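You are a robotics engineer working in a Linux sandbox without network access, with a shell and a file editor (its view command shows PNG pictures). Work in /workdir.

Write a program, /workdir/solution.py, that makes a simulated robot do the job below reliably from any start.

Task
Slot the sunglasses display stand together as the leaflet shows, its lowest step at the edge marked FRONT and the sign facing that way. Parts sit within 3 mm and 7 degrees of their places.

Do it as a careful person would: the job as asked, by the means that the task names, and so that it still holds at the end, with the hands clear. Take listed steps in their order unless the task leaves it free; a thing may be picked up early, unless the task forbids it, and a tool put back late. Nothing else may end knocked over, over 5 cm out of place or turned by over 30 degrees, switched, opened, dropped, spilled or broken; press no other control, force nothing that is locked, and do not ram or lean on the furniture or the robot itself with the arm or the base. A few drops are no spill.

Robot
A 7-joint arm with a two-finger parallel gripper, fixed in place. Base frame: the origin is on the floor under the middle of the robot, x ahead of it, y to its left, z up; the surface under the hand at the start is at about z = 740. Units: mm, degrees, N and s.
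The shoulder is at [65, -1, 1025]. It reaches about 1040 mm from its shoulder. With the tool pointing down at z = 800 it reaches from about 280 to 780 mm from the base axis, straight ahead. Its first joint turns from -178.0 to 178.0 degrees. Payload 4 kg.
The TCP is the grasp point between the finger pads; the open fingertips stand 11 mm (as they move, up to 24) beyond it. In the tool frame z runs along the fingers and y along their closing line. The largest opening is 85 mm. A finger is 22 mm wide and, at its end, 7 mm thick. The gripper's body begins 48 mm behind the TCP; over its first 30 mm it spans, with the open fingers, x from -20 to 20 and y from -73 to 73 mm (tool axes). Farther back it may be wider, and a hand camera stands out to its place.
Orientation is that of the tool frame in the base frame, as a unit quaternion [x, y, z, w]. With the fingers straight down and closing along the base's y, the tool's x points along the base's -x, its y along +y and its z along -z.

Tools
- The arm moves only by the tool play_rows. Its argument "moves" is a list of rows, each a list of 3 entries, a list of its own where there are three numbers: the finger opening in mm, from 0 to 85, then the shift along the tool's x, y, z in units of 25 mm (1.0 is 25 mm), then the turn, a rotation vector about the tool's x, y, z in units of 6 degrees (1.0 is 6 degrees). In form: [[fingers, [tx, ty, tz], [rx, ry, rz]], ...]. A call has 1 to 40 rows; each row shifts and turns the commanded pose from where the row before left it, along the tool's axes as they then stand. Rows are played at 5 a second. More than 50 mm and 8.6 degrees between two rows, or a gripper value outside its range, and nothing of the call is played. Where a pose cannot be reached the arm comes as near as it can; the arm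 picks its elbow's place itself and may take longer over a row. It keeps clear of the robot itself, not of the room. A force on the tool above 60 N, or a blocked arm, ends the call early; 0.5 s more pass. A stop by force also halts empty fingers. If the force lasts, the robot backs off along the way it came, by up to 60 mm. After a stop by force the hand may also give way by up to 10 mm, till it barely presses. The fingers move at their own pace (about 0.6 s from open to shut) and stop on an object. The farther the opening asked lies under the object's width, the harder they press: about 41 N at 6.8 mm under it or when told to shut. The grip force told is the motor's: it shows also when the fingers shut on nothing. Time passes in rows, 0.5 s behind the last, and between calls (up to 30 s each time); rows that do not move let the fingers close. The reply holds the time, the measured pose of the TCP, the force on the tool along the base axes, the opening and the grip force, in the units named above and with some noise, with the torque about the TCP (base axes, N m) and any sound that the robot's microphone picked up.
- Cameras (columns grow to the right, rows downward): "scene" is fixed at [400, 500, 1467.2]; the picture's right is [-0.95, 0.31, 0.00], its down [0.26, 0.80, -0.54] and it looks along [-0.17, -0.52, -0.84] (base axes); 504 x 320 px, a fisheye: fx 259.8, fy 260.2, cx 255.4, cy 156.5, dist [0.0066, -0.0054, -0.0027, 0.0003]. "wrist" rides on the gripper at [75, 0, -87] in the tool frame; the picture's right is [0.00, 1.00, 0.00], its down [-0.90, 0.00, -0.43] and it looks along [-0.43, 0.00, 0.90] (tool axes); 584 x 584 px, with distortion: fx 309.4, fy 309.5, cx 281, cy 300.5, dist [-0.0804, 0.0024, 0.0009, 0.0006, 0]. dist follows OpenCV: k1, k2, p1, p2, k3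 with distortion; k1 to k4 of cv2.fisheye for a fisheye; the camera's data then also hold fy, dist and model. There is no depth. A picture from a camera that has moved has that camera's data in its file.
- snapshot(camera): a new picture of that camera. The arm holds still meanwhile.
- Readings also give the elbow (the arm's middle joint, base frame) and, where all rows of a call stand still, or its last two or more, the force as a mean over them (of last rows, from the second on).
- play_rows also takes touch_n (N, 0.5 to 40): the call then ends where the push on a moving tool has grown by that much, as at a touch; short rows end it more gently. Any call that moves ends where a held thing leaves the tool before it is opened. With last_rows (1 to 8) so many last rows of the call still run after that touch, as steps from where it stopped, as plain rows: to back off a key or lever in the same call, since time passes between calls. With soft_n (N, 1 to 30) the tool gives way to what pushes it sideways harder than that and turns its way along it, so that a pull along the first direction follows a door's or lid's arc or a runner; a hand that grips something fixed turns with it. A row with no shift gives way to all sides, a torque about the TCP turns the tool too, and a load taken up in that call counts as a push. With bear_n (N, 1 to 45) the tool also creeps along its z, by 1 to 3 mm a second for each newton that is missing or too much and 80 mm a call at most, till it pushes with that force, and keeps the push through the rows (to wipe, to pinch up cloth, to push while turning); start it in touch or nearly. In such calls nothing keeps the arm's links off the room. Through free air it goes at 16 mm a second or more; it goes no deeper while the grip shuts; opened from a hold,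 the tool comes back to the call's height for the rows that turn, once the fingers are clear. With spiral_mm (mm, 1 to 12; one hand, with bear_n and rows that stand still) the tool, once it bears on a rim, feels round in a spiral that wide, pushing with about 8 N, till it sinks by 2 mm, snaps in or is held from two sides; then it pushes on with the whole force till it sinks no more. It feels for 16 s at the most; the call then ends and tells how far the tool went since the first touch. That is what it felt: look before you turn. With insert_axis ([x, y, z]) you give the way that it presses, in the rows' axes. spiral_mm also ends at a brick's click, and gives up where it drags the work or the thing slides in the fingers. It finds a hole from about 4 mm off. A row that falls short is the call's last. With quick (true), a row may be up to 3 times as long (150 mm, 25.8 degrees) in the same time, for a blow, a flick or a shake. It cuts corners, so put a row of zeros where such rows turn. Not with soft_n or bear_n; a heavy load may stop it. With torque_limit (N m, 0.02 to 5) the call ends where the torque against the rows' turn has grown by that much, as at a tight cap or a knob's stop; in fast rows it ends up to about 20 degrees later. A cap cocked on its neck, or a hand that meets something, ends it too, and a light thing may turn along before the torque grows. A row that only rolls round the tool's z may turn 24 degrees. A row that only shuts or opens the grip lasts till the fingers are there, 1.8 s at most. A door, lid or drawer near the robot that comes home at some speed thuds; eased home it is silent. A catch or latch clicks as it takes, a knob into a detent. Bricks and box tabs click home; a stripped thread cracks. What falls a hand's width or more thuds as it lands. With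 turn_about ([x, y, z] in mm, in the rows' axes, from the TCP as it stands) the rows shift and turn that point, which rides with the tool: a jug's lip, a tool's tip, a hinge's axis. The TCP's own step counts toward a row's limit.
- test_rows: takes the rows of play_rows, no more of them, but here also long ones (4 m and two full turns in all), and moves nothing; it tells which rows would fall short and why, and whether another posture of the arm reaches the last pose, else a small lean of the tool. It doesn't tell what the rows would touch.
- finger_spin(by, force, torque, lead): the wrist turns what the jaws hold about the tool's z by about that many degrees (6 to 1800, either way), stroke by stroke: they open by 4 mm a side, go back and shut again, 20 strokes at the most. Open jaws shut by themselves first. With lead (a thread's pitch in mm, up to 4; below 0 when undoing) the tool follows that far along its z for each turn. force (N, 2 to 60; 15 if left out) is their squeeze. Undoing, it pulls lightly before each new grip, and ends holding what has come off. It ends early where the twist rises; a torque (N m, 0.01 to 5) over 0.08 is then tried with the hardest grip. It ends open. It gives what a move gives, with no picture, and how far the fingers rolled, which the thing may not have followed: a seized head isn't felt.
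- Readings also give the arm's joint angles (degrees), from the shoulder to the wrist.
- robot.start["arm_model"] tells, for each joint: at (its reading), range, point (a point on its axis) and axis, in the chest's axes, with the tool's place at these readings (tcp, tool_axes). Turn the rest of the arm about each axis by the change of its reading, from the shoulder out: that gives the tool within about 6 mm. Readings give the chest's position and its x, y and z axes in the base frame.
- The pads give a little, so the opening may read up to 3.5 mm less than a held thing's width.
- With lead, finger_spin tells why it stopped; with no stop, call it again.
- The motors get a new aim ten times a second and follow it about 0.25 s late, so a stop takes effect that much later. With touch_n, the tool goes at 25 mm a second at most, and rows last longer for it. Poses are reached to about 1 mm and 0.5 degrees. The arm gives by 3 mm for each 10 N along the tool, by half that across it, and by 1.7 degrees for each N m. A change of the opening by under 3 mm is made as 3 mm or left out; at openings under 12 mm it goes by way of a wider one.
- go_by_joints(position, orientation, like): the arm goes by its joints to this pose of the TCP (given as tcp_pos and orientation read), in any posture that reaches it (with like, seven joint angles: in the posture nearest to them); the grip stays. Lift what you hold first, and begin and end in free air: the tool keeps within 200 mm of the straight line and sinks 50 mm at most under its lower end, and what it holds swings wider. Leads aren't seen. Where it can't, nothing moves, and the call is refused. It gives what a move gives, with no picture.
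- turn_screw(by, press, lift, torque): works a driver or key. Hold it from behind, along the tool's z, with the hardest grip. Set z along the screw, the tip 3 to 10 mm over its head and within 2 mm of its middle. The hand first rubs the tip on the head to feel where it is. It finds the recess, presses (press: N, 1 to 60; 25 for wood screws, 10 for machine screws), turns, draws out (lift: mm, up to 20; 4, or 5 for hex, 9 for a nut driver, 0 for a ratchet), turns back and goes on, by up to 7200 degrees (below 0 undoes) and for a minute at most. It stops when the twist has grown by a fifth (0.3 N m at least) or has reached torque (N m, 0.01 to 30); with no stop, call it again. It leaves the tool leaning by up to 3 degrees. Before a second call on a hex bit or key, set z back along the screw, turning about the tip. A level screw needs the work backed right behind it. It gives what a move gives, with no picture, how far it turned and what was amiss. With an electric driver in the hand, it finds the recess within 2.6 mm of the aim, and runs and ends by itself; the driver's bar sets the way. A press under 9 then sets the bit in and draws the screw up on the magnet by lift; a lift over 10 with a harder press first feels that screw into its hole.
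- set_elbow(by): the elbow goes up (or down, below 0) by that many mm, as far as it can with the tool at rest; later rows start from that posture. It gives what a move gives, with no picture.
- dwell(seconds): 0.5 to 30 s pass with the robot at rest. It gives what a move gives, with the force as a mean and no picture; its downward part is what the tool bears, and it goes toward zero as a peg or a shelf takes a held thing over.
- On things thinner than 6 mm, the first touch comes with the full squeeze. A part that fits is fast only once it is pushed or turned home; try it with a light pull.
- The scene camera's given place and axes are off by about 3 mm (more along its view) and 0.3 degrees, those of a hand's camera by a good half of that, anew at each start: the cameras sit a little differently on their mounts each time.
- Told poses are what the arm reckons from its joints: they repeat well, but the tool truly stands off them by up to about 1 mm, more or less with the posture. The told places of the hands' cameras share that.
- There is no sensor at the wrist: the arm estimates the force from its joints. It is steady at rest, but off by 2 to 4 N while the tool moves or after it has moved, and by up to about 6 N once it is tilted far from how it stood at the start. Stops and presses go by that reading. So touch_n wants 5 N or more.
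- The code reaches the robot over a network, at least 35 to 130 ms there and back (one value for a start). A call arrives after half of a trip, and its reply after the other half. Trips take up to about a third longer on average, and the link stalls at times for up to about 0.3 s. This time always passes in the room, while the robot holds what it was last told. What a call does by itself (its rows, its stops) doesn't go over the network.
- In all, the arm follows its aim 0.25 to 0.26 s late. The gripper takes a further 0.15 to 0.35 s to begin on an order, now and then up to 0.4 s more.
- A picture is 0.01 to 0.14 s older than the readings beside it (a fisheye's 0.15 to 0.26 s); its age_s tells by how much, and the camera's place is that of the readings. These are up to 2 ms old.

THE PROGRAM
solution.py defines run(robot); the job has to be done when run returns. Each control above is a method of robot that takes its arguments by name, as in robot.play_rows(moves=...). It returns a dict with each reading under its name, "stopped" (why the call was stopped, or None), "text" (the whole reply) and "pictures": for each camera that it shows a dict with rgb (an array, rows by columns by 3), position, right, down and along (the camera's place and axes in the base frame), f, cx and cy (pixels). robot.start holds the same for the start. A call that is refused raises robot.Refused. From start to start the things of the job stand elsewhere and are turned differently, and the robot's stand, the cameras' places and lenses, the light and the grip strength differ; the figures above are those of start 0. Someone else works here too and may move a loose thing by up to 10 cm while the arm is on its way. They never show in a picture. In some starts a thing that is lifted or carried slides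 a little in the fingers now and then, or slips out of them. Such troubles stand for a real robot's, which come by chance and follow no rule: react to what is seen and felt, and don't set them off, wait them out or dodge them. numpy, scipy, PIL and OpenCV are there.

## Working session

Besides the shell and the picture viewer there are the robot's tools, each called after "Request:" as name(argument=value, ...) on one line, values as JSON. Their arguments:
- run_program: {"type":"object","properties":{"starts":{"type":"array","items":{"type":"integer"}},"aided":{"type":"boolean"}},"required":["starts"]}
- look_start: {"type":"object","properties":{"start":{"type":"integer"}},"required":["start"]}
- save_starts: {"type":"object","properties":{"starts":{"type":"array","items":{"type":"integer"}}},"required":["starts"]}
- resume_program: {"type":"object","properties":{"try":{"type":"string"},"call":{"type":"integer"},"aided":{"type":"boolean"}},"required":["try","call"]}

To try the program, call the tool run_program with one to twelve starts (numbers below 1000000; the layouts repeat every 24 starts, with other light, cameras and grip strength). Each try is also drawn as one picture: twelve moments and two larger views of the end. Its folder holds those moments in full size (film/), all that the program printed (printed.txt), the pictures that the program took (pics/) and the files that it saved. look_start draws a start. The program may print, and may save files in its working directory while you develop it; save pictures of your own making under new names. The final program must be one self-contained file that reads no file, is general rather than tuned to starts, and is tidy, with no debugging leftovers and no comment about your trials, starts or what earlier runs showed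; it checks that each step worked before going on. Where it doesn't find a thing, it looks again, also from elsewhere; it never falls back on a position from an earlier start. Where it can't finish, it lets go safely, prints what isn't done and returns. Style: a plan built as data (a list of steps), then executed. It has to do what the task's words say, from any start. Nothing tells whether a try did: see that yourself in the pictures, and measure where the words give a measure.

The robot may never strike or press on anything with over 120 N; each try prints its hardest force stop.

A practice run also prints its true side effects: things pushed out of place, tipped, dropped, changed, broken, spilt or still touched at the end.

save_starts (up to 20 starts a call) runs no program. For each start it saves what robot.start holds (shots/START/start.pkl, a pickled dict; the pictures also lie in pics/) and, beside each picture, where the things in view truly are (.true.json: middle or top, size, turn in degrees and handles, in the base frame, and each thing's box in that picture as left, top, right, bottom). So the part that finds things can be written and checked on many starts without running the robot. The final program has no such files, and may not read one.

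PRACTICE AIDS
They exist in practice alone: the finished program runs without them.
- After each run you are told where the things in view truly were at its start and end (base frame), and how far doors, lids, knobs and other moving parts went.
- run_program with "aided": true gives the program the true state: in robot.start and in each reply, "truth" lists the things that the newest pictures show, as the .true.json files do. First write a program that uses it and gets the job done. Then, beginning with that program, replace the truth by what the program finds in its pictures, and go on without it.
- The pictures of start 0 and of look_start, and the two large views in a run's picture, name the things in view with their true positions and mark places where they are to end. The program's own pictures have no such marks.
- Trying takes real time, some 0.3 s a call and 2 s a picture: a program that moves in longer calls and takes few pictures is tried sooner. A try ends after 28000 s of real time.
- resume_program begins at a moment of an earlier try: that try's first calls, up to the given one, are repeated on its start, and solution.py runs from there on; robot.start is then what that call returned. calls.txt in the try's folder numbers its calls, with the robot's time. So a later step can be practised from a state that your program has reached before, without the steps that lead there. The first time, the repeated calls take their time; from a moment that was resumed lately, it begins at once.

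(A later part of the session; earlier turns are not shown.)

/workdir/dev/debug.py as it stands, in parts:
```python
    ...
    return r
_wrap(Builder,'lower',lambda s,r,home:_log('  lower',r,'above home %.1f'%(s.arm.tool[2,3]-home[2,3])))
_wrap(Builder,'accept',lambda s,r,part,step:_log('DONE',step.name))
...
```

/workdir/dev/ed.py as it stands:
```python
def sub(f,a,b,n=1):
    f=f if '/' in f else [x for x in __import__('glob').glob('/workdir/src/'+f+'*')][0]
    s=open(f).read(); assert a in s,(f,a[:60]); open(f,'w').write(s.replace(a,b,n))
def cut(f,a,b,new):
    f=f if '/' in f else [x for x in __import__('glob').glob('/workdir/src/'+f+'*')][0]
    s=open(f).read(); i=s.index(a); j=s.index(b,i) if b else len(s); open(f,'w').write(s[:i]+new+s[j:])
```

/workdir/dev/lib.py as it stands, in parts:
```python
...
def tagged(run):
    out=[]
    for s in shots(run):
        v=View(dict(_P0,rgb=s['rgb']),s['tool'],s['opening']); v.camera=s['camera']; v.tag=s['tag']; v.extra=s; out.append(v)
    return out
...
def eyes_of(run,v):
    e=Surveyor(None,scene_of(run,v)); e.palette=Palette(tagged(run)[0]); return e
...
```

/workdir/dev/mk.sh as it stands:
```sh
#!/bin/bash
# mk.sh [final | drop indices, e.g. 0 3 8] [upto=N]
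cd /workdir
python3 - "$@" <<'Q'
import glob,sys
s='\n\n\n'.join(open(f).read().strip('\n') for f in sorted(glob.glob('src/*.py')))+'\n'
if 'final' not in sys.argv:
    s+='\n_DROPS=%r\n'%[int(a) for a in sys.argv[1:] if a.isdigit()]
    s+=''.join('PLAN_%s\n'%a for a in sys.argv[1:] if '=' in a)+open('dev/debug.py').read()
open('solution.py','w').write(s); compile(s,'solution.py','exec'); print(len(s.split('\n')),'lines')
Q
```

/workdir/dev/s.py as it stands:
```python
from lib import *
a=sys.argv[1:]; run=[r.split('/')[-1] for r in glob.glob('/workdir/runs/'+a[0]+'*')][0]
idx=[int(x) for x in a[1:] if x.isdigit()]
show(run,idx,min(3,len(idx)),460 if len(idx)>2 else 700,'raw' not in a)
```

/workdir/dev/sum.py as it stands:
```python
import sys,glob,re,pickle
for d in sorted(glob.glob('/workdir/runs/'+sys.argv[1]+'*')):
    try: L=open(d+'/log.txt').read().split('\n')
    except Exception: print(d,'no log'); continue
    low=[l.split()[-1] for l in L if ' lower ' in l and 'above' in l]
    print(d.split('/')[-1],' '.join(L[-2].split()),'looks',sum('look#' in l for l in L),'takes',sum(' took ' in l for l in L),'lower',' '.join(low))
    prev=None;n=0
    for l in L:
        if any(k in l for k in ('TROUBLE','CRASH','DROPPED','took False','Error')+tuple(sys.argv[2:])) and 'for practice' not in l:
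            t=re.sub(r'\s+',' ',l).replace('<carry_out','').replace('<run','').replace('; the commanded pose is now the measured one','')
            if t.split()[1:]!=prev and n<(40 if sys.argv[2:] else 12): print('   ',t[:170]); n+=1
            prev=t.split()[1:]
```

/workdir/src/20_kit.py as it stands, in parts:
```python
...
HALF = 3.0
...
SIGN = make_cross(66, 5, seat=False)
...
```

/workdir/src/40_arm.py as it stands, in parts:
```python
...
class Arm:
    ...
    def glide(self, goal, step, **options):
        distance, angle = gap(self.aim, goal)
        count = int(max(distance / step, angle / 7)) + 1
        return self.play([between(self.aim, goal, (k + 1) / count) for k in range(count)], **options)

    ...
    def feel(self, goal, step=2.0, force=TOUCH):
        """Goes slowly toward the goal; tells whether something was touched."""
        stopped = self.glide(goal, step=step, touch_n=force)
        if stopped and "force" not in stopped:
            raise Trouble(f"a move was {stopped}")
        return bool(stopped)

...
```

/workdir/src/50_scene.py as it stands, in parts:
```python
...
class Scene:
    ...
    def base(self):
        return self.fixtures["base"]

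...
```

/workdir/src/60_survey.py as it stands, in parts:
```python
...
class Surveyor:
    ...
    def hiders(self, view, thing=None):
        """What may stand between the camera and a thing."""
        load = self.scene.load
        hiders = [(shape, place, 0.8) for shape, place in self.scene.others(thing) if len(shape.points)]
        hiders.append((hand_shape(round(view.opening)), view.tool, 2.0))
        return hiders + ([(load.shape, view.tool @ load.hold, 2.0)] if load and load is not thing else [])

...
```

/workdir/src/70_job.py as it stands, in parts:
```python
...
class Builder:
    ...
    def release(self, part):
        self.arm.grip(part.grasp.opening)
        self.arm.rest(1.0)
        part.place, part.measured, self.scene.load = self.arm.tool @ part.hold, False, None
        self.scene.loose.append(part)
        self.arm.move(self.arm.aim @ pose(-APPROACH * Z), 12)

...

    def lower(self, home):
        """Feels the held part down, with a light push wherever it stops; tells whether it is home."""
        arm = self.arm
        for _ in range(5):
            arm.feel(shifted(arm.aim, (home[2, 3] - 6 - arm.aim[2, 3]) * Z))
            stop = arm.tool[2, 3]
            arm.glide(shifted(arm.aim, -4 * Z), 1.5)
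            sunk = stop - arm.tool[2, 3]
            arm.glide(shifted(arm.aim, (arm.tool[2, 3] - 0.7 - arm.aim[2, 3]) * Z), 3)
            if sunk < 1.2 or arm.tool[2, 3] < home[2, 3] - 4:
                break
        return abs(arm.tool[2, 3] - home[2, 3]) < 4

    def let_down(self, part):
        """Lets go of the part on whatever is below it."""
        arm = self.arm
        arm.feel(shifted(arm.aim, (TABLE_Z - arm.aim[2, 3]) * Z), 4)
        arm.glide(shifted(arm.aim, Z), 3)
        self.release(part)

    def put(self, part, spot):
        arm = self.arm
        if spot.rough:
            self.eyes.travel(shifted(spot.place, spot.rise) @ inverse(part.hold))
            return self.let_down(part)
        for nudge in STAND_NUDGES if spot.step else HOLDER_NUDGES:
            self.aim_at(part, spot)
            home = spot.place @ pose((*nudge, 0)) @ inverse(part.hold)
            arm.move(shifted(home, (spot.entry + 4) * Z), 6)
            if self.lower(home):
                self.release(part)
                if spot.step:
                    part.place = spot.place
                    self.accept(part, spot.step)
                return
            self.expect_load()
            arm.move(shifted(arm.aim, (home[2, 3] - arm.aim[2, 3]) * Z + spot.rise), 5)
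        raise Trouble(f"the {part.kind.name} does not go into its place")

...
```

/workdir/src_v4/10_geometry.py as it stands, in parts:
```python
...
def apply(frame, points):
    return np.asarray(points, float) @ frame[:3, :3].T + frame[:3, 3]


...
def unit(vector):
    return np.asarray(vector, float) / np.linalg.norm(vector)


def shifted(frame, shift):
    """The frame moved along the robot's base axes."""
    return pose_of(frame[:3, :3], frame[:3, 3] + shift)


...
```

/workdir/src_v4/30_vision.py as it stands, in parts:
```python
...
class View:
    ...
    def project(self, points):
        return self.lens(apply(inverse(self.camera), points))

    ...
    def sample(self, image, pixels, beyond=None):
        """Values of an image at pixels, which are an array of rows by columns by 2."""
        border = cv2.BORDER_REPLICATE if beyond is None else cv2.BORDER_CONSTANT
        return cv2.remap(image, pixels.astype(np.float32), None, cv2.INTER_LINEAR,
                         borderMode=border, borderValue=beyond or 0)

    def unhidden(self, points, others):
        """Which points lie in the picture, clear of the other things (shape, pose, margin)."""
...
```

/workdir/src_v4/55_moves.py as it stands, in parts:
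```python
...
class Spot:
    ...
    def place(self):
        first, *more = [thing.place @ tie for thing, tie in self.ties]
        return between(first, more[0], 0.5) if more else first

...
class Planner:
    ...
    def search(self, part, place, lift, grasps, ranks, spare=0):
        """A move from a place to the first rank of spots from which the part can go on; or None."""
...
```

```bash
cd /workdir/dev; awk '$1>=335 && $1<=470' ../runs/021_start3/log.txt | grep -v "fit rated" | cut -c1-170 | grep -v "went\|play" | head -90
```

```text
 335.5   took True
 348.1 look#38 aim_at<put<carry
 348.1   fit hold [ 0.06  0.08 -0.09  0.09  0.11  0.55] 72 0.62 0.12
 348.1   fit hold [ 0.82  0.14 -1.29  0.4  -0.29  0.26] 68 0.66 0.23
 348.1   fit hold [ 6.33 -0.03  7.64  0.54  2.6   0.28] 66 0.7 0.6
 348.1   fit hold [-4.16 -0.2   4.54 -0.11 -7.34  0.72] 63 0.33 0.11
 348.1   fit hold [ 5.22  0.06  6.51  0.31 16.29  0.35] 67 0.69 0.55
 348.1   hold [ 6.33 -0.03  7.64] [0.54 2.6  0.28]
 348.1   fit measure_spot BASE 4 [ 0.46  0.55  0.    0.    0.   -0.09] 646 0.76 0.63 ok
 348.1   fit measure_spot SIDE 1 [-0.47 -0.25  0.    0.    0.    0.  ] 170 0.69 0.56 ok
 348.1   fit measure_spot SIDE 1 [ 0.09 -0.01  0.    0.    0.    0.  ] 225 0.66 0.55 ok
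 349.4 look#39 aim_at<put<carry
 349.4   fit hold [ 0.05 -0.25 -0.05 -0.07 -0.34  0.04] 66 0.71 0.57
 349.4   fit hold [ 0.29 -0.24 -0.5   0.16  0.44  0.01] 66 0.71 0.59
 349.4   fit hold [ 0.31 -0.24 -0.53  0.14  0.49  0.03] 66 0.71 0.59
 349.4   fit hold [ -1.24  -0.1   -0.67  -0.23 -12.03   0.13] 72 0.64 0.12
 349.4   fit hold [ 2.83  0.04 -3.9  -0.32 10.92 -0.35] 61 0.79 0.6
 349.4   hold [ 0.05 -0.25 -0.05] [-0.07 -0.34  0.04]
 349.4   fit measure_spot BASE 4 [ 0.27  0.13  0.    0.    0.   -0.06] 617 0.75 0.65 ok
 349.4   fit measure_spot SIDE 1 [-0.23 -0.32  0.    0.    0.    0.  ] 183 0.74 0.62 ok
 349.4   fit measure_spot SIDE 1 [0.09 0.04 0.   0.   0.   0.  ] 220 0.72 0.61 ok
 357.3   lower False above home -8.6
 360.6 look#40 aim_at<put<carry
 360.6   fit hold [-0.17 -0.08  0.06  0.11  1.45 -0.05] 66 0.67 0.48
 360.6   fit hold [-0.86 -0.   -0.89 -0.36 -0.44  0.08] 66 0.73 0.14
 360.6   fit hold [-0.87 -0.03 -0.96  0.23  0.85 -0.14] 68 0.74 0.62
 360.6   fit hold [ -1.43   0.08  -0.09  -0.18 -10.61   0.03] 72 0.64 0.11
 360.6   fit hold [ 0.16  0.14 -2.39 -0.17 13.1  -0.28] 60 0.75 0.3
 360.6   hold [-0.87 -0.03 -0.96] [ 0.23  0.85 -0.14]
 360.6   fit measure_spot BASE 4 [-0.1   0.03  0.    0.    0.   -0.11] 625 0.73 0.64 ok
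 360.6   fit measure_spot SIDE 1 [-0.01  0.1   0.    0.    0.    0.  ] 178 0.72 0.62 ok
 360.6   fit measure_spot SIDE 1 [-0.01 -0.02  0.    0.    0.    0.  ] 224 0.67 0.61 ok
 368.6   lower False above home -8.5
 371.9 look#41 aim_at<put<carry
 371.9   fit hold [-0.16 -0.09  0.05 -0.16  1.61  0.14] 69 0.68 0.51
 371.9   fit hold [-1.07  0.   -0.86 -0.24  0.59  0.09] 70 0.71 0.57
 371.9   fit hold [-0.87 -0.04 -1.33  0.3   1.35 -0.09] 70 0.71 0.52
 371.9   fit hold [ -0.83   0.1   -1.21  -0.1  -10.87   0.01] 70 0.6 0.1
 371.9   fit hold [ 1.18  0.18 -3.87 -0.24 15.99 -0.38] 61 0.7 0.29
 371.9   hold [-1.07  0.   -0.86] [-0.24  0.59  0.09]
 371.9   fit measure_spot BASE 4 [ 0.11 -0.06  0.    0.    0.   -0.22] 609 0.67 0.39 ok
 371.9   fit measure_spot SIDE 1 [-0.06 -0.23  0.    0.    0.    0.  ] 177 0.77 0.68 ok
 371.9   fit measure_spot SIDE 1 [-0.16 -0.27  0.    0.    0.    0.  ] 214 0.45 0.42 BAD
 380.0   lower False above home -8.5
 383.3 look#42 aim_at<put<carry
 383.3   fit hold [-0.06  0.11 -0.01 -0.55  0.56  0.24] 71 0.7 0.12
 383.3   fit hold [-0.44  0.08 -1.18 -0.38  0.4   0.25] 70 0.71 0.14
 383.3   fit hold [-0.49  0.09 -1.21 -0.44  0.31  0.27] 70 0.74 0.14
 383.3   fit hold [-2.    0.06  0.8  -0.11 -9.73  0.32] 70 0.56 0.1
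 383.3   fit hold [ 0.94  0.24 -3.04 -0.18 14.17 -0.23] 58 0.74 0.5
 383.3   hold [ 0.94  0.24 -3.04] [-0.2  -0.83 -0.21]
 383.3   fit measure_spot BASE 4 [-0.48 -0.33  0.    0.    0.    0.03] 599 0.73 0.62 ok
 383.3   fit measure_spot SIDE 1 [0.04 0.22 0.   0.   0.   0.  ] 174 0.74 0.61 ok
 383.3   fit measure_spot SIDE 1 [-0.15 -0.09  0.    0.    0.    0.  ] 214 0.63 0.58 ok
 391.2   lower False above home -6.5
 394.5 look#43 aim_at<put<carry
 394.5   fit hold [ 0.04 -0.14  0.04 -0.28 -0.34 -0.07] 65 0.83 0.29
 394.5   fit hold [ 0.11 -0.14  0.2  -0.27 -0.32 -0.07] 65 0.83 0.29
 394.5   fit hold [ 0.99 -0.12 -0.93 -0.26 -0.69 -0.11] 59 0.86 0.65
 394.5   hold [ 0.99 -0.12 -0.93] [-0.26 -0.69 -0.11]
 394.5   fit measure_spot BASE 4 [-0.09  0.02  0.    0.    0.    0.  ] 596 0.76 0.68 ok
 394.5   fit measure_spot SIDE 1 [-0.04 -0.    0.    0.    0.    0.  ] 174 0.74 0.62 ok
 394.5   fit measure_spot SIDE 1 [-0.11 -0.06  0.    0.    0.    0.  ] 210 0.69 0.59 ok
 401.7   lower False above home 9.4
 404.4 look#44 aim_at<put<carry
 404.4   fit hold [ 0.05  0.24  0.05  0.15 -0.33  0.11] 59 0.86 0.53
 404.4   fit hold [ 0.23  0.24  0.16  0.14 -0.3   0.1 ] 59 0.83 0.53
 404.4   fit hold [ 0.35  0.25  0.03  0.14 -0.33  0.09] 59 0.83 0.52
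 404.4   hold [0.05 0.24 0.05] [ 0.15 -0.33  0.11]
 404.4   fit measure_spot BASE 4 [0.06 0.01 0.   0.   0.   0.01] 601 0.75 0.66 ok
 404.4   fit measure_spot SIDE 1 [-0.02 -0.01  0.    0.    0.    0.  ] 174 0.7 0.56 ok
 404.4   fit measure_spot SIDE 1 [ 0.02 -0.    0.    0.    0.    0.  ] 210 0.7 0.57 ok
 412.0   lower False above home -6.4
 414.6 TROUBLE put<carry<advance<carry_out the rail does not go into its place
 427.1 look#45 aim_at<put<free_hand
 427.1   fit hold [-0.05 -0.22 -0.08 -0.1   1.8   0.07] 60 0.87 0.51
 427.1   fit hold [ 0.94 -0.25 -0.25 -0.09  2.35  0.11] 60 0.88 0.56
 427.1   fit hold [ 4.52 -0.12 -4.25 -0.13  1.69  0.03] 59 0.85 0.52
 427.1   hold [-0.05 -0.22 -0.08] [-0.1   1.8   0.07]
 427.1   fit measure_spot RAIL_BOARD 1 [-0.57  0.65  0.    0.    0.   -0.02] 119 0.52 0.14 ok
 433.0   lower False above home -4.7
 435.6 look#46 aim_at<put<free_hand
 435.6   fit hold [-0.01 -0.15 -0.03 -0.    0.62  0.12] 63 0.81 0.06
 435.6   fit hold [ 0.72 -0.13 -0.26 -0.01  0.85  0.11] 59 0.9 0.56
 435.6   fit hold [ 3.76 -0.07 -3.78 -0.01  0.01  0.09] 59 0.83 0.55
 435.6   hold [ 0.72 -0.13 -0.26] [-0.01  0.85  0.11]
 435.6   fit measure_spot RAIL_BOARD 1 [ 0.21 -0.02  0.    0.    0.   -0.01] 116 0.47 0.11 BAD
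 435.6 TROUBLE measure_spot<aim_at<put<free_hand the holder is not where it was
 453.3   grip 18 -> 17.9 0.0
 456.2   grip 30 -> 29.9 0.0
```

```bash
cd /workdir/dev; cat > holds.py <<'E'
import sys,glob,re,numpy as np
for d in sorted(glob.glob('/workdir/runs/'+sys.argv[1]+'*')):
    try: L=open(d+'/log.txt').read().split('\n')
    except Exception: continue
    for i,l in enumerate(L):
        if re.search(r'\d   hold \[',l):
            v=np.array([float(x) for x in re.findall(r'-?\d+\.\d*',l)][1:])
            if np.linalg.norm(v[:3])>1.8 or abs(v[4])>3:
                j=i-1; f=[]
                while 'fit hold' in L[j]: f.append('/'.join(L[j].split()[-3:])); j-=1
                tr=next(x for x in reversed(L[:i]) if ' transfer ' in x)
                low=next((x.split()[-1] for x in L[i:] if ' lower ' in x and 'above' in x),None)
                print(d[-11:],L[j].split()[1],re.sub(r'\s+',' ',tr)[15:62],v[[0,2,4]].round(1),' '.join(f[::-1]),'->',low)
E
python3 holds.py 0[12] | tail -50
```

```text
Traceback (most recent call last):
  File "/workdir/dev/holds.py", line 11, in <module>
    tr=next(x for x in reversed(L[:i]) if ' transfer ' in x)
StopIteration
```

```bash
cd /workdir/dev; sed -i "s/if ' transfer ' in x)/if ' transfer ' in x) if any(' transfer ' in x for x in L[:i]) else ''/" holds.py; python3 holds.py 0[12] | tail -42
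```

```text
012_start22 look#11  [-0.7  0.7  3.2] -0.08]/255/0.88 -> 1.5
013_start14 look#8  [ 1.6 -1.2 -0. ] 0.11]/244/0.8 -0.05]/243/0.86 ]/241/0.84 -> 1.8
013_start14 look#11  [-8.   5.   2.3] -0.42]/242/0.41 -0.02]/241/0.6 ]/237/0.87 -> 2.5
013_start14 look#23  [-0.1  3.  -0.8] 0.26]/62/0.65 0.27]/62/0.82 0.27]/62/0.81 -> 1.2
/013_start5 look#11  [ 1.7 -1.6 -0. ] 0.13]/244/0.8 -0.04]/244/0.85 -0.09]/244/0.86 -> None
/014_start0 look#10 left side lean [24. -0.] > [25. 0.] w 24 40 tcp [-0.3 -3.3  0.3] 256/0.62/0.33 258/0.88/0.84 259/0.88/0.81 -> 1.2
014_start12 look#19  right side lean [25. 0.] > [25. 0.] w 24 40 tc [ 0.8 -2.1  0.1] 260/0.82/0.56 260/0.89/0.82 260/0.89/0.78 -> 2.1
014_start12 look#73  blue nose rest lean [-1. 0.] > [-1. -0.] w 20  [ 1.4 -2.7  1.1] 67/0.78/0.65 68/0.96/0.9 -> 3.2
/016_start0 look#23  right side lean [25. 0.] > [25. 0.] w 24 40 tc [-0.2 -1.9  0. ] 255/0.81/0.67 257/0.91/0.88 -> 2.0
/016_start0 look#38  lowest rail lean [-31. -3.] > [55. 0.] w 30 44 [-1.2  1.4 -0.3] 127/0.75/0.48 127/0.84/0.77 127/0.83/0.76 -> 18.6
/016_start0 look#48  lowest rail lean [60. -0.] > [-30. 0.] w 6 18  [ 0.3  1.9 -1.2] 73/0.68/0.12 74/0.78/0.15 72/0.72/0.15 70/0.53/0.12 74/0.76/0.15 -> 16.3
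/016_start0 look#50  lowest rail lean [60. -0.] > [-30. 0.] w 6 18  [-2.4  3.4  0.8] 74/0.78/0.14 74/0.74/0.17 74/0.76/0.18 73/0.67/0.12 56/0.86/0.52 -> 13.2
/016_start0 look#54  lowest rail lean [60. -0.] > [-30. 0.] w 6 18  [ 5.  -9.4 -1.1] 73/0.75/0.11 74/0.77/0.11 71/0.76/0.12 71/0.58/0.1 65/0.8/0.65 -> 19.8
/016_start0 look#57  lowest rail lean [60. -0.] > [-30. 0.] w 6 18  [-3.6  4.5  3.6] 66/0.76/0.64 62/0.87/0.66 70/0.93/0.76 -> None
/016_start5 look#18  left side lean [70. 0.] > [-20. 0.] w 24 40 tc [ 2.1  0.6 -3.8] 397/0.65/0.39 395/0.85/0.72 395/0.86/0.75 -> 0.3
/020_start0 look#100  lowest rail lean [66. 3.] > [-20. 0.] w 30 44  [ 0.6  2.8 -0. ] 69/0.74/0.21 71/0.93/0.88 -> 1.0
/020_start7 look#23  right side lean [-45. -0.] > [45. -0.] w 24 40 [-2.   0.8  1.4] 255/0.8/0.68 251/0.9/0.85 252/0.87/0.79 -> 2.0
/020_start7 look#35  lowest rail lean [6. 0.] > [6. 0.] w 6 18 tcp  [ 0.2  7.  -1. ] 67/0.7/0.38 67/0.72/0.26 69/0.8/0.54 65/0.8/0.54 70/0.8/0.25 -> -0.2
/021_start1 look#8 left side lean [25. -0.] > [25. 0.] w 24 40 tcp [ 1.1 -1.7 -0.1] 254/0.86/0.64 256/0.9/0.88 -> 1.8
021_start10 look#18  lowest rail lean [6. 2.] > [6. 0.] w 6 18 tcp  [0.1 2.9 0.3] 63/0.71/0.27 66/0.71/0.72 63/0.78/0.75 -> 0.6
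021_start13 look#36  blue nose rest lean [-6. 0.] > [-6. -0.] w 20  [ 2.  -4.4  1. ] 64/0.69/0.52 67/0.81/0.67 68/0.93/0.83 -> 4.2
021_start13 look#50  blue nose rest lean [-6. 0.] > [-6. -0.] w 20  [ 0.8 -1.9 -0.2] 65/0.72/0.67 67/0.97/0.93 -> 2.1
/021_start3 look#12 right side lean [25. -0.] > [25. 0.] w 24 40 tc [ 1.7 -0.6  0.4] 260/0.8/0.61 259/0.9/0.8 259/0.9/0.79 -> 1.2
/021_start3 look#38  middle rail lean [60. -0.] > [-30. 0.] w 6 18  [6.3 7.6 2.6] 72/0.62/0.12 68/0.66/0.23 66/0.7/0.6 63/0.33/0.11 67/0.69/0.55 -> -8.6
/021_start3 look#42  middle rail lean [60. -0.] > [-30. 0.] w 6 18  [ 0.9 -3.  -0.8] 71/0.7/0.12 70/0.71/0.14 70/0.74/0.14 70/0.56/0.1 58/0.74/0.5 -> -6.5
/021_start4 look#8 left side lean [10. 0.] > [10. 0.] w 24 40 tcp  [-0.2 -1.8 -0. ] 355/0.8/0.6 355/0.84/0.64 354/0.84/0.65 -> 1.6
/021_start6 look#13 right side lean [25. -0.] > [25. 0.] w 24 40 tc [ 0.2 -2.2 -0.4] 253/0.76/0.47 251/0.88/0.73 251/0.89/0.73 -> 13.0
/021_start6 look#27  top rail lean [0. 1.] > [0. 0.] w 6 18 tcp in  [ 0.2  1.9 -0.4] 63/0.78/0.25 62/0.9/0.89 -> 0.7
/021_start9 look#29  red nose rest lean [-0. -0.] > [0. 0.] w 20 30 [-0.4 -1.4  3.9] 64/0.83/0.68 63/0.86/0.79 63/0.94/0.83 -> 2.1
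/021_start9 look#45  sign lean [6. 0.] > [6. 0.] w 6 18 tcp in part [ 3.3 -2.  -0.6] 56/0.8/0.15 54/0.8/0.15 58/0.84/0.83 -> 1.2
```

```bash
cd /workdir/dev; cat > e1.py <<'E'
from ed import *
cut('70','''    def lower(self, home):''','''    def let_down(''','''    def lower(self, home, spot):
        """Feels the held part down, with a light push wherever it stops; tells whether it went in.

        The height is judged loosely, since a picture tells least how deep the part sits in the fingers.
        """
        arm, lowest = self.arm, home[2, 3] - 12
        for _ in range(5):
            if not arm.feel(shifted(arm.aim, (lowest - arm.aim[2, 3]) * Z)):
                return False
            stop = arm.tool[2, 3]
            arm.glide(shifted(arm.aim, -4 * Z), 1.5)
            sunk = stop - arm.tool[2, 3]
            arm.glide(shifted(arm.aim, (arm.tool[2, 3] - 0.7 - arm.aim[2, 3]) * Z), 3)
            if sunk < 1.2 or arm.tool[2, 3] < lowest:
                break
        return lowest < arm.tool[2, 3] < home[2, 3] + min(spot.entry / 2 or 6, 6)

''')
sub('70','''            if self.lower(home):
                self.release(part)
                if spot.step:
                    part.place = spot.place
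''','''            if self.lower(home, spot):
                self.release(part)
                part.place = spot.place
                if spot.step:
''')
sub('/workdir/dev/debug.py',"lambda s,r,home:_log","lambda s,r,home,spot:_log")
E
python3 e1.py; ./mk.sh
```

```text
2361 lines
```

Request:
run_program(starts=[1,4,11,102,117,138,111,17])

```text
start 1: the program ran to its end; ended at 549 s after 355 calls; force stops 0; side effects: none; picture: runs/026_start1/film.png
truly, at the start (base frame, mm): stepped side middle [218.0, 654.0, 838.0], turned -152.0 degrees; stepped side middle [289.0, 692.0, 838.0], turned -152.0 degrees; cross rail middle [610.0, 214.0, 767.0], turned -63.0 degrees; red nose rest middle [538.0, 244.0, 772.0], turned -49.0 degrees; cross rail middle [661.0, 240.0, 767.0], turned -63.0 degrees; yellow nose rest middle [674.0, 279.0, 772.0], turned -165.0 degrees; cross rail middle [713.0, 266.0, 767.0], turned -63.0 degrees; blue nose rest middle [521.0, 188.0, 772.0], turned 166.0 degrees; header sign middle [143.0, 614.0, 785.0], turned -62.0 degrees; display base middle [441.0, 448.0, 749.0], turned -45.0 degrees; right display stand parts board middle [627.0, 223.0, 751.0], turned -63.0 degrees
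truly, at the end (base frame, mm): stepped side middle [490.0, 399.0, 832.0], turned -45.0 degrees; stepped side middle [391.0, 498.0, 832.0], turned -45.0 degrees; cross rail middle [402.0, 408.0, 786.0], turned 135.0 degrees; red nose rest middle [402.0, 408.0, 801.0], turned -45.0 degrees; cross rail middle [432.0, 439.0, 824.0], turned -45.0 degrees; yellow nose rest middle [432.0, 440.0, 839.0], turned -45.0 degrees; cross rail middle [463.0, 470.0, 862.0], turned -45.0 degrees; blue nose rest middle [463.0, 470.0, 877.0], turned -45.0 degrees; header sign middle [487.0, 495.0, 922.0], turned -45.0 degrees; right display stand parts board middle [628.0, 223.0, 751.0], turned -63.0 degrees; display base middle [441.0, 448.0, 749.0], turned -45.0 degrees
sign: the sign does not sit in its place
The stand is built.

start 4: the program ran to its end; ended at 780 s after 513 calls; force stops 0; side effects: none; picture: runs/026_start4/film.png
truly, at the start (base frame, mm): stepped side middle [85.0, 676.0, 838.0], turned -142.0 degrees; stepped side middle [148.0, 725.0, 838.0], turned -142.0 degrees; cross rail middle [512.0, 181.0, 767.0], turned -62.0 degrees; red nose rest middle [340.0, 190.0, 750.0], turned -108.0 degrees; cross rail middle [563.0, 208.0, 767.0], turned -62.0 degrees; yellow nose rest middle [492.0, 30.0, 772.0], turned 160.0 degrees; cross rail middle [614.0, 236.0, 767.0], turned -62.0 degrees; blue nose rest middle [436.0, 167.0, 772.0], turned -116.0 degrees; header sign middle [17.0, 624.0, 785.0], turned -52.0 degrees; display base middle [335.0, 413.0, 749.0], turned -45.0 degrees; left display stand parts board middle [81.0, 673.0, 757.0], turned -52.0 degrees
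truly, at the end (base frame, mm): stepped side middle [285.0, 462.0, 832.0], turned -45.0 degrees; stepped side middle [385.0, 364.0, 832.0], turned -45.0 degrees; cross rail middle [296.0, 374.0, 786.0], turned 135.0 degrees; red nose rest middle [296.0, 374.0, 801.0], turned 135.0 degrees; cross rail middle [326.0, 404.0, 824.0], turned -45.0 degrees; yellow nose rest middle [326.0, 405.0, 839.0], turned 135.0 degrees; cross rail middle [357.0, 435.0, 862.0], turned -45.0 degrees; blue nose rest middle [357.0, 435.0, 877.0], turned -45.0 degrees; header sign middle [381.0, 459.0, 922.0], turned -45.0 degrees; display base middle [335.0, 413.0, 749.0], turned -45.0 degrees; right display stand parts board middle [530.0, 191.0, 751.0], turned -62.0 degrees; display stand leaflet middle [546.0, 642.0, 873.0], turned -39.0 degrees
right side: the side does not sit in its place
sign: the sign does not sit in its place
The stand is built.

start 11: the program ran to its end; ended at 1231 s after 739 calls; force stops 0; side effects: none; picture: runs/026_start11/film.png
truly, at the start (base frame, mm): stepped side middle [143.0, 657.0, 838.0], turned -154.0 degrees; stepped side middle [215.0, 692.0, 838.0], turned -154.0 degrees; cross rail middle [567.0, 188.0, 767.0], turned -49.0 degrees; red nose rest middle [446.0, 193.0, 772.0], turned -176.0 degrees; cross rail middle [611.0, 227.0, 767.0], turned -49.0 degrees; yellow nose rest middle [496.0, 67.0, 750.0], turned 130.0 degrees; cross rail middle [654.0, 265.0, 767.0], turned -49.0 degrees; blue nose rest middle [498.0, 282.0, 772.0], turned 50.0 degrees; header sign middle [67.0, 619.0, 785.0], turned -64.0 degrees; display base middle [406.0, 413.0, 749.0], turned -45.0 degrees; right display stand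 parts board middle [582.0, 201.0, 751.0], turned -49.0 degrees
truly, at the end (base frame, mm): stepped side middle [456.0, 364.0, 832.0], turned -45.0 degrees; stepped side middle [357.0, 463.0, 832.0], turned -45.0 degrees; cross rail middle [366.0, 374.0, 786.0], turned -45.0 degrees; red nose rest middle [366.0, 374.0, 801.0], turned 135.0 degrees; cross rail middle [397.0, 404.0, 824.0], turned 135.0 degrees; yellow nose rest middle [398.0, 404.0, 839.0], turned 135.0 degrees; cross rail middle [428.0, 435.0, 862.0], turned 135.0 degrees; blue nose rest middle [429.0, 436.0, 877.0], turned -45.0 degrees; header sign middle [452.0, 460.0, 922.0], turned -45.0 degrees; display base middle [406.0, 413.0, 749.0], turned -45.0 degrees; left display stand parts board middle [139.0, 655.0, 757.0], turned -64.0 degrees; display stand leaflet middle [627.0, 555.0, 873.0], turned -46.0 degrees
yellow nose rest: the hand did not get to its place
yellow nose rest: it found no way there; nothing moved
yellow nose rest: it found no way there; nothing moved
yellow nose rest: it found no way there; nothing moved
yellow nose rest: the hand did not get to its place
sign: the sign does not sit in its place
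sign: the sign does not sit in its place
sign: the hand did not get to its place
sign: the hand did not get to its place
sign: the hand did not get to its place
sign: the hand did not get to its place
sign: the hand did not get to its place
sign: the hand did not get to its place
sign: the hand did not get to its place
sign: the hand did not get to its place
sign: the hand did not get to its place
sign: the hand did not get to its place
sign: the hand did not get to its place
sign: the hand did not get to its place
The stand is built.

start 102: the program ran to its end; ended at 1269 s after 789 calls; force stops 0; side effects: none; picture: runs/026_start102/film.png
truly, at the start (base frame, mm): stepped side middle [110.0, 669.0, 838.0], turned -141.0 degrees; stepped side middle [172.0, 720.0, 838.0], turned -141.0 degrees; cross rail middle [570.0, 180.0, 767.0], turned -42.0 degrees; red nose rest middle [575.0, -36.0, 750.0], turned 74.0 degrees; cross rail middle [609.0, 223.0, 767.0], turned -42.0 degrees; yellow nose rest middle [451.0, 232.0, 772.0], turned 174.0 degrees; cross rail middle [648.0, 266.0, 767.0], turned -42.0 degrees; blue nose rest middle [516.0, 337.0, 750.0], turned -132.0 degrees; header sign middle [44.0, 616.0, 785.0], turned -51.0 degrees; right display stand parts board middle [584.0, 195.0, 751.0], turned -42.0 degrees; display base middle [406.0, 413.0, 749.0], turned -45.0 degrees; display stand leaflet middle [677.0, 555.0, 873.0], turned -56.0 degrees
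truly, at the end (base frame, mm): stepped side middle [456.0, 364.0, 832.0], turned -45.0 degrees; stepped side middle [357.0, 463.0, 832.0], turned -45.0 degrees; cross rail middle [428.0, 435.0, 862.0], turned -45.0 degrees; red nose rest middle [367.0, 374.0, 801.0], turned -45.0 degrees; cross rail middle [367.0, 374.0, 786.0], turned -45.0 degrees; yellow nose rest middle [398.0, 404.0, 839.0], turned -45.0 degrees; cross rail middle [397.0, 404.0, 824.0], turned 135.0 degrees; blue nose rest middle [429.0, 435.0, 877.0], turned 135.0 degrees; header sign middle [453.0, 460.0, 922.0], turned -45.0 degrees; display base middle [406.0, 413.0, 749.0], turned -45.0 degrees; display stand leaflet middle [677.0, 555.0, 873.0], turned -56.0 degrees
right side: the side does not sit in its place
red nose rest: there is no clear way for the hand
red nose rest: there is no clear way for the hand
blue nose rest: the fingers met something on the way to the blue nose rest
blue nose rest: the fingers met something on the way to the blue nose rest
blue nose rest: the fingers met something on the way to the blue nose rest
sign: the sign does not sit in its place
sign: the sign does not sit in its place
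The stand is built.

start 117: the program ran to its end; ended at 721 s after 478 calls; force stops 0; side effects: none; picture: runs/026_start117/film.png
truly, at the start (base frame, mm): stepped side middle [578.0, 469.0, 838.0], turned 171.0 degrees; stepped side middle [657.0, 456.0, 838.0], turned 171.0 degrees; cross rail middle [553.0, -196.0, 767.0], turned -90.0 degrees; red nose rest middle [519.0, -294.0, 772.0], turned 76.0 degrees; cross rail middle [611.0, -196.0, 767.0], turned -90.0 degrees; yellow nose rest middle [378.0, -273.0, 750.0], turned 162.0 degrees; cross rail middle [669.0, -196.0, 767.0], turned -90.0 degrees; blue nose rest middle [503.0, -141.0, 772.0], turned -143.0 degrees; header sign middle [494.0, 483.0, 785.0], turned -99.0 degrees; right display stand parts board middle [573.0, -196.0, 751.0], turned -90.0 degrees
truly, at the end (base frame, mm): stepped side middle [579.0, 35.0, 832.0], turned -90.0 degrees; stepped side middle [579.0, 175.0, 832.0], turned -90.0 degrees; cross rail middle [523.0, 105.0, 786.0], turned 90.0 degrees; red nose rest middle [523.0, 105.0, 801.0], turned -90.0 degrees; cross rail middle [567.0, 105.0, 824.0], turned 90.0 degrees; yellow nose rest middle [567.0, 105.0, 839.0], turned 90.0 degrees; cross rail middle [611.0, 105.0, 862.0], turned 90.0 degrees; blue nose rest middle [611.0, 104.0, 877.0], turned 91.0 degrees; header sign middle [645.0, 105.0, 922.0], turned -90.0 degrees; display base middle [579.0, 105.0, 749.0], turned -90.0 degrees; right display stand parts board middle [573.0, -196.0, 751.0], turned -90.0 degrees; display stand leaflet middle [896.0, 74.0, 873.0], turned -108.0 degrees
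red nose rest: the red nose rest is not in the fingers
The stand is built.

start 138: the program ran to its end; ended at 644 s after 436 calls; force stops 0; side effects: none; picture: runs/026_start138/film.png
truly, at the start (base frame, mm): stepped side middle [76.0, 732.0, 838.0], turned -129.0 degrees; stepped side middle [127.0, 794.0, 838.0], turned -129.0 degrees; cross rail middle [546.0, 245.0, 767.0], turned -55.0 degrees; red nose rest middle [497.0, 178.0, 772.0], turned 73.0 degrees; cross rail middle [594.0, 278.0, 767.0], turned -55.0 degrees; yellow nose rest middle [426.0, 196.0, 750.0], turned 131.0 degrees; cross rail middle [641.0, 312.0, 767.0], turned -55.0 degrees; blue nose rest middle [517.0, 219.0, 772.0], turned -69.0 degrees; header sign middle [23.0, 666.0, 785.0], turned -39.0 degrees; left display stand parts board middle [73.0, 728.0, 757.0], turned -39.0 degrees; display base middle [300.0, 519.0, 749.0], turned -45.0 degrees
truly, at the end (base frame, mm): stepped side middle [250.0, 568.0, 832.0], turned -45.0 degrees; stepped side middle [349.0, 469.0, 832.0], turned -45.0 degrees; cross rail middle [260.0, 479.0, 786.0], turned -45.0 degrees; red nose rest middle [261.0, 479.0, 801.0], turned -45.0 degrees; cross rail middle [290.0, 510.0, 824.0], turned -45.0 degrees; yellow nose rest middle [291.0, 510.0, 839.0], turned -45.0 degrees; cross rail middle [322.0, 541.0, 862.0], turned -45.0 degrees; blue nose rest middle [322.0, 541.0, 877.0], turned -45.0 degrees; header sign middle [346.0, 565.0, 922.0], turned -45.0 degrees; right display stand parts board middle [563.0, 257.0, 751.0], turned -55.0 degrees
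right side: a move was stopped in row 8: the arm was blocked (arm near the robot's body); the commanded pose is now the measured one
The stand is built.

start 111: the program ran to its end; ended at 583 s after 388 calls; force stops 0; side effects: none; picture: runs/026_start111/film.png
truly, at the start (base frame, mm): stepped side middle [96.0, 698.0, 838.0], turned -119.0 degrees; stepped side middle [135.0, 768.0, 838.0], turned -119.0 degrees; cross rail middle [525.0, 202.0, 767.0], turned -41.0 degrees; red nose rest middle [390.0, 222.0, 772.0], turned 115.0 degrees; cross rail middle [563.0, 246.0, 767.0], turned -41.0 degrees; yellow nose rest middle [500.0, 403.0, 750.0], turned 65.0 degrees; cross rail middle [601.0, 290.0, 767.0], turned -41.0 degrees; blue nose rest middle [523.0, 100.0, 772.0], turned 104.0 degrees; header sign middle [55.0, 624.0, 785.0], turned -29.0 degrees; left display stand parts board middle [94.0, 693.0, 757.0], turned -29.0 degrees; display base middle [335.0, 484.0, 749.0], turned -45.0 degrees
truly, at the end (base frame, mm): stepped side middle [286.0, 533.0, 832.0], turned -45.0 degrees; stepped side middle [385.0, 435.0, 832.0], turned -45.0 degrees; cross rail middle [357.0, 506.0, 862.0], turned -45.0 degrees; red nose rest middle [296.0, 445.0, 801.0], turned 135.0 degrees; cross rail middle [296.0, 445.0, 786.0], turned 135.0 degrees; yellow nose rest middle [326.0, 476.0, 839.0], turned -44.0 degrees; cross rail middle [326.0, 475.0, 824.0], turned -45.0 degrees; blue nose rest middle [357.0, 506.0, 877.0], turned 135.0 degrees; header sign middle [381.0, 530.0, 922.0], turned -45.0 degrees; right display stand parts board middle [538.0, 218.0, 751.0], turned -41.0 degrees; display base middle [335.0, 484.0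, 749.0], turned -45.0 degrees
The stand is built.

start 17: the program ran to its end; ended at 47 s after 32 calls; force stops 0; side effects: none; picture: runs/026_start17/film.png
truly, at the start (base frame, mm): stepped side middle [501.0, 462.0, 838.0], turned 171.0 degrees; stepped side middle [581.0, 450.0, 838.0], turned 171.0 degrees; cross rail middle [487.0, -175.0, 767.0], turned -91.0 degrees; red nose rest middle [564.0, -22.0, 750.0], turned 138.0 degrees; cross rail middle [545.0, -176.0, 767.0], turned -91.0 degrees; yellow nose rest middle [319.0, -294.0, 750.0], turned 40.0 degrees; cross rail middle [603.0, -177.0, 767.0], turned -91.0 degrees; blue nose rest middle [428.0, -268.0, 772.0], turned 100.0 degrees; header sign middle [417.0, 475.0, 785.0], turned -99.0 degrees; left display stand parts board middle [496.0, 463.0, 757.0], turned -99.0 degrees
truly, at the end (base frame, mm): stepped side middle [501.0, 462.0, 838.0], turned 171.0 degrees; stepped side middle [581.0, 450.0, 838.0], turned 171.0 degrees; cross rail middle [487.0, -175.0, 767.0], turned -91.0 degrees; red nose rest middle [564.0, -22.0, 750.0], turned 138.0 degrees; cross rail middle [545.0, -176.0, 767.0], turned -91.0 degrees; yellow nose rest middle [319.0, -294.0, 750.0], turned 40.0 degrees; cross rail middle [603.0, -177.0, 767.0], turned -91.0 degrees; blue nose rest middle [428.0, -268.0, 772.0], turned 100.0 degrees; header sign middle [417.0, 475.0, 785.0], turned -99.0 degrees
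left side: there is no clear way for the hand
left side: there is no clear way for the hand
left side: there is no clear way for the hand
left side: there is no clear way for the hand
left side: there is no clear way for the hand
left side: there is no clear way for the hand
left side: there is no clear way for the hand
left side: there is no clear way for the hand
left side: there is no clear way for the hand
left side: there is no clear way for the hand
left side: there is no clear way for the hand
left side: there is no clear way for the hand
left side: there is no clear way for the hand
left side: there is no clear way for the hand
Not done: left side, right side, lowest rail, middle rail, top rail, red nose rest, yellow nose rest, blue nose rest, sign
```

```bash
cd /workdir/dev; python3 sum.py 026; cut -c1-200 ../runs/026_start17/log.txt | head -30
```

```text
026_start1 548.8 END 9 looks 58 takes 10 lower 1.7 -0.1 0.1 0.2 0.5 0.2 0.4 0.3 0.1 0.3
     437.4 TROUBLE accept<put<carry<advance the sign does not sit in its place
026_start102 1268.6 END 9 looks 132 takes 16 lower 1.5 -0.1 11.8 1.8 0.8 0.8 0.2 0.0 2.0 0.1 0.3 -0.0 0.2 -1.1 -0.3
     131.0 TROUBLE accept<put<carry<advance the side does not sit in its place
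     440.2 TROUBLE travel<aim_at<put<carry there is no clear way for the hand
     440.2 TROUBLE travel<aim_at<put<free_hand there is no clear way for the hand
     654.8 took False
     684.0 TROUBLE take<carry<advance the fingers met something on the way to the blue nose rest
    1060.5 TROUBLE accept<put<carry<advance the sign does not sit in its place
026_start11 1231.0 END 9 looks 117 takes 14 lower 0.3 0.2 0.7 0.1 0.1 0.8 3.7 3.2 2.3 1.1 -0.4 0.2 -0.7
     387.4 TROUBLE move<follow<travel<aim_at the hand did not get to its place
     418.1 TROUBLE move<release<let_down<free_hand the hand did not get to its place
     724.5 TROUBLE accept<put<carry<advance the sign does not sit in its place
    1203.5 TROUBLE move<follow<travel<look_at the hand did not get to its place
026_start111 582.7 END 9 looks 59 takes 11 lower 1.0 -0.3 -0.0 -0.9 0.2 0.2 2.1 0.1 -0.1 0.5 0.9
026_start117 721.5 END 9 looks 71 takes 11 lower -0.4 2.1 0.2 0.1 -0.6 0.3 2.4 -0.7 1.3 0.9 14.4 14.7 -0.6
     340.4 TROUBLE expect_load<take<carry<advance the red nose rest is not in the fingers
026_start138 644.5 END 9 looks 62 takes 12 lower 3.6 -0.2 -0.2 0.1 0.2 -0.3 1.2 1.8 0.6 0.3 0.6 -1.0
     93.0 TROUBLE move<follow<travel<aim_at a move was stopped in row 8: the arm was blocked (arm near the robot's body)
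026_start17 47.1 END 0 looks 1 takes 0 lower 
     8.6 TROUBLE travel<look_at<survey there is no clear way for the hand
026_start4 780.1 END 9 looks 79 takes 13 lower -0.1 11.3 1.8 1.1 -0.4 0.5 -0.2 2.8 -0.0 1.0 1.0 0.4 -0.3 0.4
     161.4 TROUBLE accept<put<carry<advance the side does not sit in its place
     641.3 TROUBLE accept<put<carry<advance the sign does not sit in its place
   1.1   grip 30 -> 30.4 0.1
   8.6 look#0 find_table<survey<carry_out
   8.6   fit find_base BASE 1 [ 0.94 -2.09  0.    0.    0.    0.28] 254 0.96 0.96 ok
   8.6 TROUBLE travel<look_at<survey<carry_out there is no clear way for the hand
  12.0   play glide<free_hand<carry_out 5  z 1129.1 aim 1128.5 F [0.6, 1.2, -0.9] w 30.4 0.1 []
  12.8   grip 30 -> 30.4 0.0
  12.8 TROUBLE travel<look_at<survey<carry_out there is no clear way for the hand
  15.4   play glide<free_hand<carry_out 5  z 1167.4 aim 1167.2 F [0.2, 1.3, -1.5] w 30.4 0.0 []
  16.1   grip 30 -> 30.4 0.1
  16.1 TROUBLE travel<look_at<survey<carry_out there is no clear way for the hand
  18.7   play glide<free_hand<carry_out 5  z 1205.4 aim 1205.8 F [2.8, 1.3, -0.6] w 30.4 0.0 []
  19.6   grip 30 -> 30.4 0.0
  19.6 TROUBLE travel<look_at<survey<carry_out there is no clear way for the hand
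  22.2   play glide<free_hand<carry_out 5  z 1244.2 aim 1244.4 F [1.3, 2.2, -0.1] w 30.4 0.1 []
  23.0   grip 30 -> 30.4 0.1
  23.0 TROUBLE travel<look_at<survey<carry_out there is no clear way for the hand
  25.6   play glide<free_hand<carry_out 5  z 1283.3 aim 1283.1 F [0.3, 3.0, -0.7] w 30.4 0.0 []
  26.3   grip 30 -> 30.4 0.1
  26.3 TROUBLE travel<look_at<survey<carry_out there is no clear way for the hand
  29.1   play glide<free_hand<carry_out 5  z 1321.6 aim 1321.7 F [-0.1, 1.9, -0.1] w 30.4 0.0 []
  29.9   grip 30 -> 30.4 0.1
  29.9 TROUBLE travel<look_at<survey<carry_out there is no clear way for the hand
  32.5   play glide<free_hand<carry_out 5  z 1359.9 aim 1360.4 F [0.2, 0.3, -1.9] w 30.4 0.0 []
  33.4   grip 30 -> 30.4 0.1
  33.4 TROUBLE travel<look_at<survey<carry_out there is no clear way for the hand
  34.6   play glide<free_hand<carry_out 5  z 1359.8 aim 1399.0 F [0.0, 0.4, -1.8] w 30.4 0.1 []
  35.4   grip 30 -> 30.4 0.1
  35.4 TROUBLE travel<look_at<survey<carry_out there is no clear way for the hand
  36.5   play glide<free_hand<carry_out 5  z 1361.8 aim 1437.6 F [0.5, 1.8, -0.7] w 30.4 0.1 []
  37.2   grip 30 -> 30.4 0.1
```

```bash
cd /workdir/dev; lg(){ awk -v a=$2 -v b=$3 '$1>=a && $1<=b' ../runs/$1/log.txt | grep -v "fit rated" | sed 's/  */ /g' | cut -c1-${4:-170}; }; declare -f lg > lg.sh; lg 026_start1 405 500 | grep -v "went\|play"; echo; lg 026_start4 625 642 | grep -v "went\|play"
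```

```text
 412.4 look#42 aim_at<put<carry
 412.4 fit hold [ 0.03 0.5 -0.03 0.59 0.31 0.25] 50 0.85 0.13
 412.4 fit hold [-0.64 0.54 -0.33 0.63 1.1 0.2 ] 49 0.96 0.94
 412.4 hold [-0.64 0.54 -0.33] [0.63 1.1 0.2 ]
 412.4 fit measure_spot BASE 9 [-0.15 -0.82 0. 0. 0. -0.26] 1132 0.83 0.8 ok
 412.4 fit measure_spot SIDE 1 [-0.21 -0.11 0. 0. 0. 0. ] 131 0.93 0.85 ok
 412.4 fit measure_spot SIDE 1 [-0.19 -0.18 0. 0. 0. 0. ] 149 0.79 0.68 ok
 420.4 lower True above home 0.1
 421.6 grip 18 -> 17.9 0.1
 424.8 look#43 accept<put<carry
 424.8 fit shows_home BASE 10 [ 0.18 -0.35 0. 0. 0. 0.01] 1393 0.82 0.84 ok
 424.8 fit shows_home SIGN 1 [-0.16 0.03 0.08 0.25 0.34 0.07] 188 0.97 0.83 ok
 424.8 NOT shown home sign 1
 431.1 look#44 look_at<looks<confirm
 431.1 fit shows_home BASE 10 [-0.24 0.19 0. 0. 0. 0.12] 1172 0.93 0.89 ok
 431.1 fit shows_home SIGN 1 [ 0.45 0.62 -0.76 0.44 0.08 0.04] 212 0.96 0.75 ok
 431.1 NOT shown home sign 1
 437.4 look#45 look_at<looks<confirm
 437.4 fit shows_home BASE 10 [0.38 0.36 0. 0. 0. 0.09] 1302 0.88 0.84 ok
 437.4 fit shows_home SIGN 1 [-0.19 0.28 -0.17 0.61 -0.1 -0.11] 227 0.92 0.7 ok
 437.4 NOT shown home sign 1
 437.4 TROUBLE accept<put<carry<advance the sign does not sit in its place
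 439.3 grip 30 -> 30.0 0.0
 441.9 look#46 look_at<survey<carry_out
 446.1 look#47 look_at<survey<carry_out
 449.6 look#48 look_at<survey<carry_out
 449.6 fit find_base BASE 9 [-0.83 -0.06 0. 0. 0. -0.19] 2705 0.84 0.77 ok
 449.6 fit find_fixtures LEAFLET 1 [-3.44 1.55 0. 0. 0. 0.75] 164 0.81 0.58 ok
 449.6 fit find_fixtures SIDE_BOARD 1 [0.39 0.85 0. 0. 0. 1.2 ] 745 0.76 0.72 ok
 449.6 fit find_fixtures RAIL_BOARD 1 [ 0.1 -0.65 0. 0. 0. -0.31] 761 0.76 0.67 ok
 449.6 fit spot_in_holder SIGN 1 [-13.29 6.84 0. -0.16 0. 0.43] 282 0.08 0.09 BAD
 449.6 fit shows_home BASE 9 [ 0.01 0. 0. 0. 0. -0. ] 2708 0.84 0.77 ok
 449.6 fit shows_home SIDE 1 [-0.27 -0.17 0.36 0.15 0.33 0.29] 528 0.75 0.6 ok
 449.6 fit shows_home BASE 9 [ 0. -0. 0. 0. 0. -0.] 2708 0.84 0.77 ok
 449.6 fit shows_home SIDE 1 [-0.17 0.03 0.55 0.01 -0.09 0.13] 567 0.77 0.65 ok
 449.6 fit shows_home BASE 9 [-0. -0. 0. 0. 0. -0.] 2708 0.84 0.77 ok
 449.6 fit shows_home RAIL 1 [-0.33 -0.4 0.98 -2.03 -0.24 0.04] 308 0.91 0.77 ok
 449.6 fit shows_home BASE 9 [ 0. -0. 0. 0. 0. 0.] 2708 0.84 0.77 ok
 449.6 fit shows_home RAIL 1 [-0.05 0.13 0.28 -0.42 -0.22 0.06] 278 0.85 0.61 ok
 449.6 fit shows_home BASE 9 [-0. 0. 0. 0. 0. 0.] 2708 0.84 0.77 ok
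 449.6 fit shows_home RAIL 1 [ 0.62 -0.2 -0.06 0.79 -0.03 0.04] 284 0.9 0.63 ok
 449.6 fit shows_home BASE 9 [-0. -0. 0. 0. 0. -0.] 2708 0.84 0.77 ok
 449.6 fit shows_home REST 1 [-0.35 -0.49 1.02 0.1 0.04 -0.08] 148 0.93 0.87 ok
 449.6 fit shows_home BASE 9 [-0. -0. 0. 0. 0. 0.] 2708 0.84 0.77 ok
 449.6 fit shows_home REST 1 [-0.49 -0.28 1.14 -0.43 0.01 0.5 ] 166 0.85 0.78 ok
 449.6 fit shows_home BASE 9 [ 0. 0. 0. 0. 0. -0.] 2708 0.84 0.77 ok
 449.6 fit shows_home REST 1 [ 0.84 -0.3 0.53 -0.34 -0.06 0.32] 119 0.92 0.83 ok
 449.6 plate_places sign 3 [1.37, 1.36, 1.36] [486.2 494.4 923.7] [0.01 0.01 1. ]
 449.6 slow plate_places 3.8
 470.2 look#49 look_at<looks<inspect_plate
 475.0 look#50 look_at<looks<inspect_plate
 475.0 plate_places sign 2 [1.59, 1.59, 1.59] [487. 494.9 922. ] [0. 0.01 1. ]
 475.0 settle sign True [487. 494.9 922. ] up [-0. -0.01 1. ]
 475.0 slow settle_plate 3.0
 475.0 survey [('base', [440.0, 448.0], -45), ('wall', [854.0, 32.0], -45), ('leaflet', [652.0, 563.0], -60), ('side board', [213.0, 652.0], -62), ('rail board', [627.0, 
 475.0 slow survey 19.9
 475.0 transfer sign lean [ 6. -1.] > [6. 0.] w 6 18 tcp in part [ 1. -0. 61.] lift [ 0. 0. 32.] to stand [487. 495. 889.] up [0. 0. 1.]
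 479.8 grip 18 -> 17.9 0.0
 486.0 look#51 take<carry<advance
 486.0 fit take SIGN 1 [-0.33 0.33 0.01 -0.01 -0. -0.06] 128 0.9 0.33 ok
 491.8 grip 0 -> 6.0 36.0
 493.6 took True

 625.7 look#62 accept<put<carry
 625.7 fit shows_home BASE 10 [-0.15 -0.12 0. 0. 0. -0.01] 1366 0.81 0.8 ok
 625.7 fit shows_home SIGN 1 [-0.09 -0.07 1.17 0.02 0.44 0.06] 127 0.99 0.98 ok
 625.7 NOT shown home sign 1
 631.7 look#63 look_at<looks<confirm
 631.7 fit shows_home BASE 10 [-0.15 -0.18 0. 0. 0. 0.11] 1147 0.84 0.74 ok
 631.7 fit shows_home SIGN 1 [0.05 0.38 0.26 1.07 0.28 0.17] 211 0.94 0.73 ok
 631.7 NOT shown home sign 1
 641.3 look#64 look_at<looks<confirm
 641.3 fit shows_home BASE 10 [0.29 0.17 0. 0. 0. 0.14] 1526 0.86 0.82 ok
 641.3 fit shows_home SIGN 1 [-0.24 0.72 -0.12 0.44 -0.3 -0.24] 210 0.98 0.76 ok
 641.3 NOT shown home sign 1
 641.3 TROUBLE accept<put<carry<advance the sign does not sit in its place
```

```bash
cd /workdir/dev; cat > t.py <<'E'
from lib import *
for run,idx in (('026_start1',(43,44,45)),('026_start4',(62,63,64))):
  vs=tagged(run)
  for i in idx:
    v=vs[i]; e=eyes_of(run,v); sign=[t for t in e.scene.things if t.shape is SIGN][0]
    x, z = np.meshgrid(np.arange(-54, 54), np.arange(14, 60))
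    facing = unit(v.eye - sign.middle) @ sign.place[:3, 1]
    points = apply(sign.place, np.dstack([x, np.full(x.shape, np.sign(facing) * HALF), z]))
    seen = v.unhidden(points.reshape(-1, 3), e.hiders(v, sign)).reshape(x.shape)
    shade = v.sample(v.rgb, v.project(points)).mean(-1)
    ink = (shade < 0.7 * np.median(shade, axis=1, keepdims=True))[seen].mean()
    print(i,round(facing,2),seen.mean().round(2),ink, unit(v.eye - sign.middle)@e.scene.base.place[:3,:3])
E
python3 t.py; python3 s.py 026_start1 43 44 45 raw
```

```text
43 0.01 1.0 0.1215780998389694 [0.5  0.01 0.86]
44 -0.48 1.0 0.0 [-0.15 -0.48  0.86]
45 -0.47 1.0 0.0 [ 0.44 -0.47  0.76]
62 0.0 1.0 0.0 [0.4  0.   0.92]
63 -0.62 1.0 0.0 [-0.27 -0.62  0.74]
64 -0.47 1.0 0.0 [ 0.22 -0.47  0.86]
```

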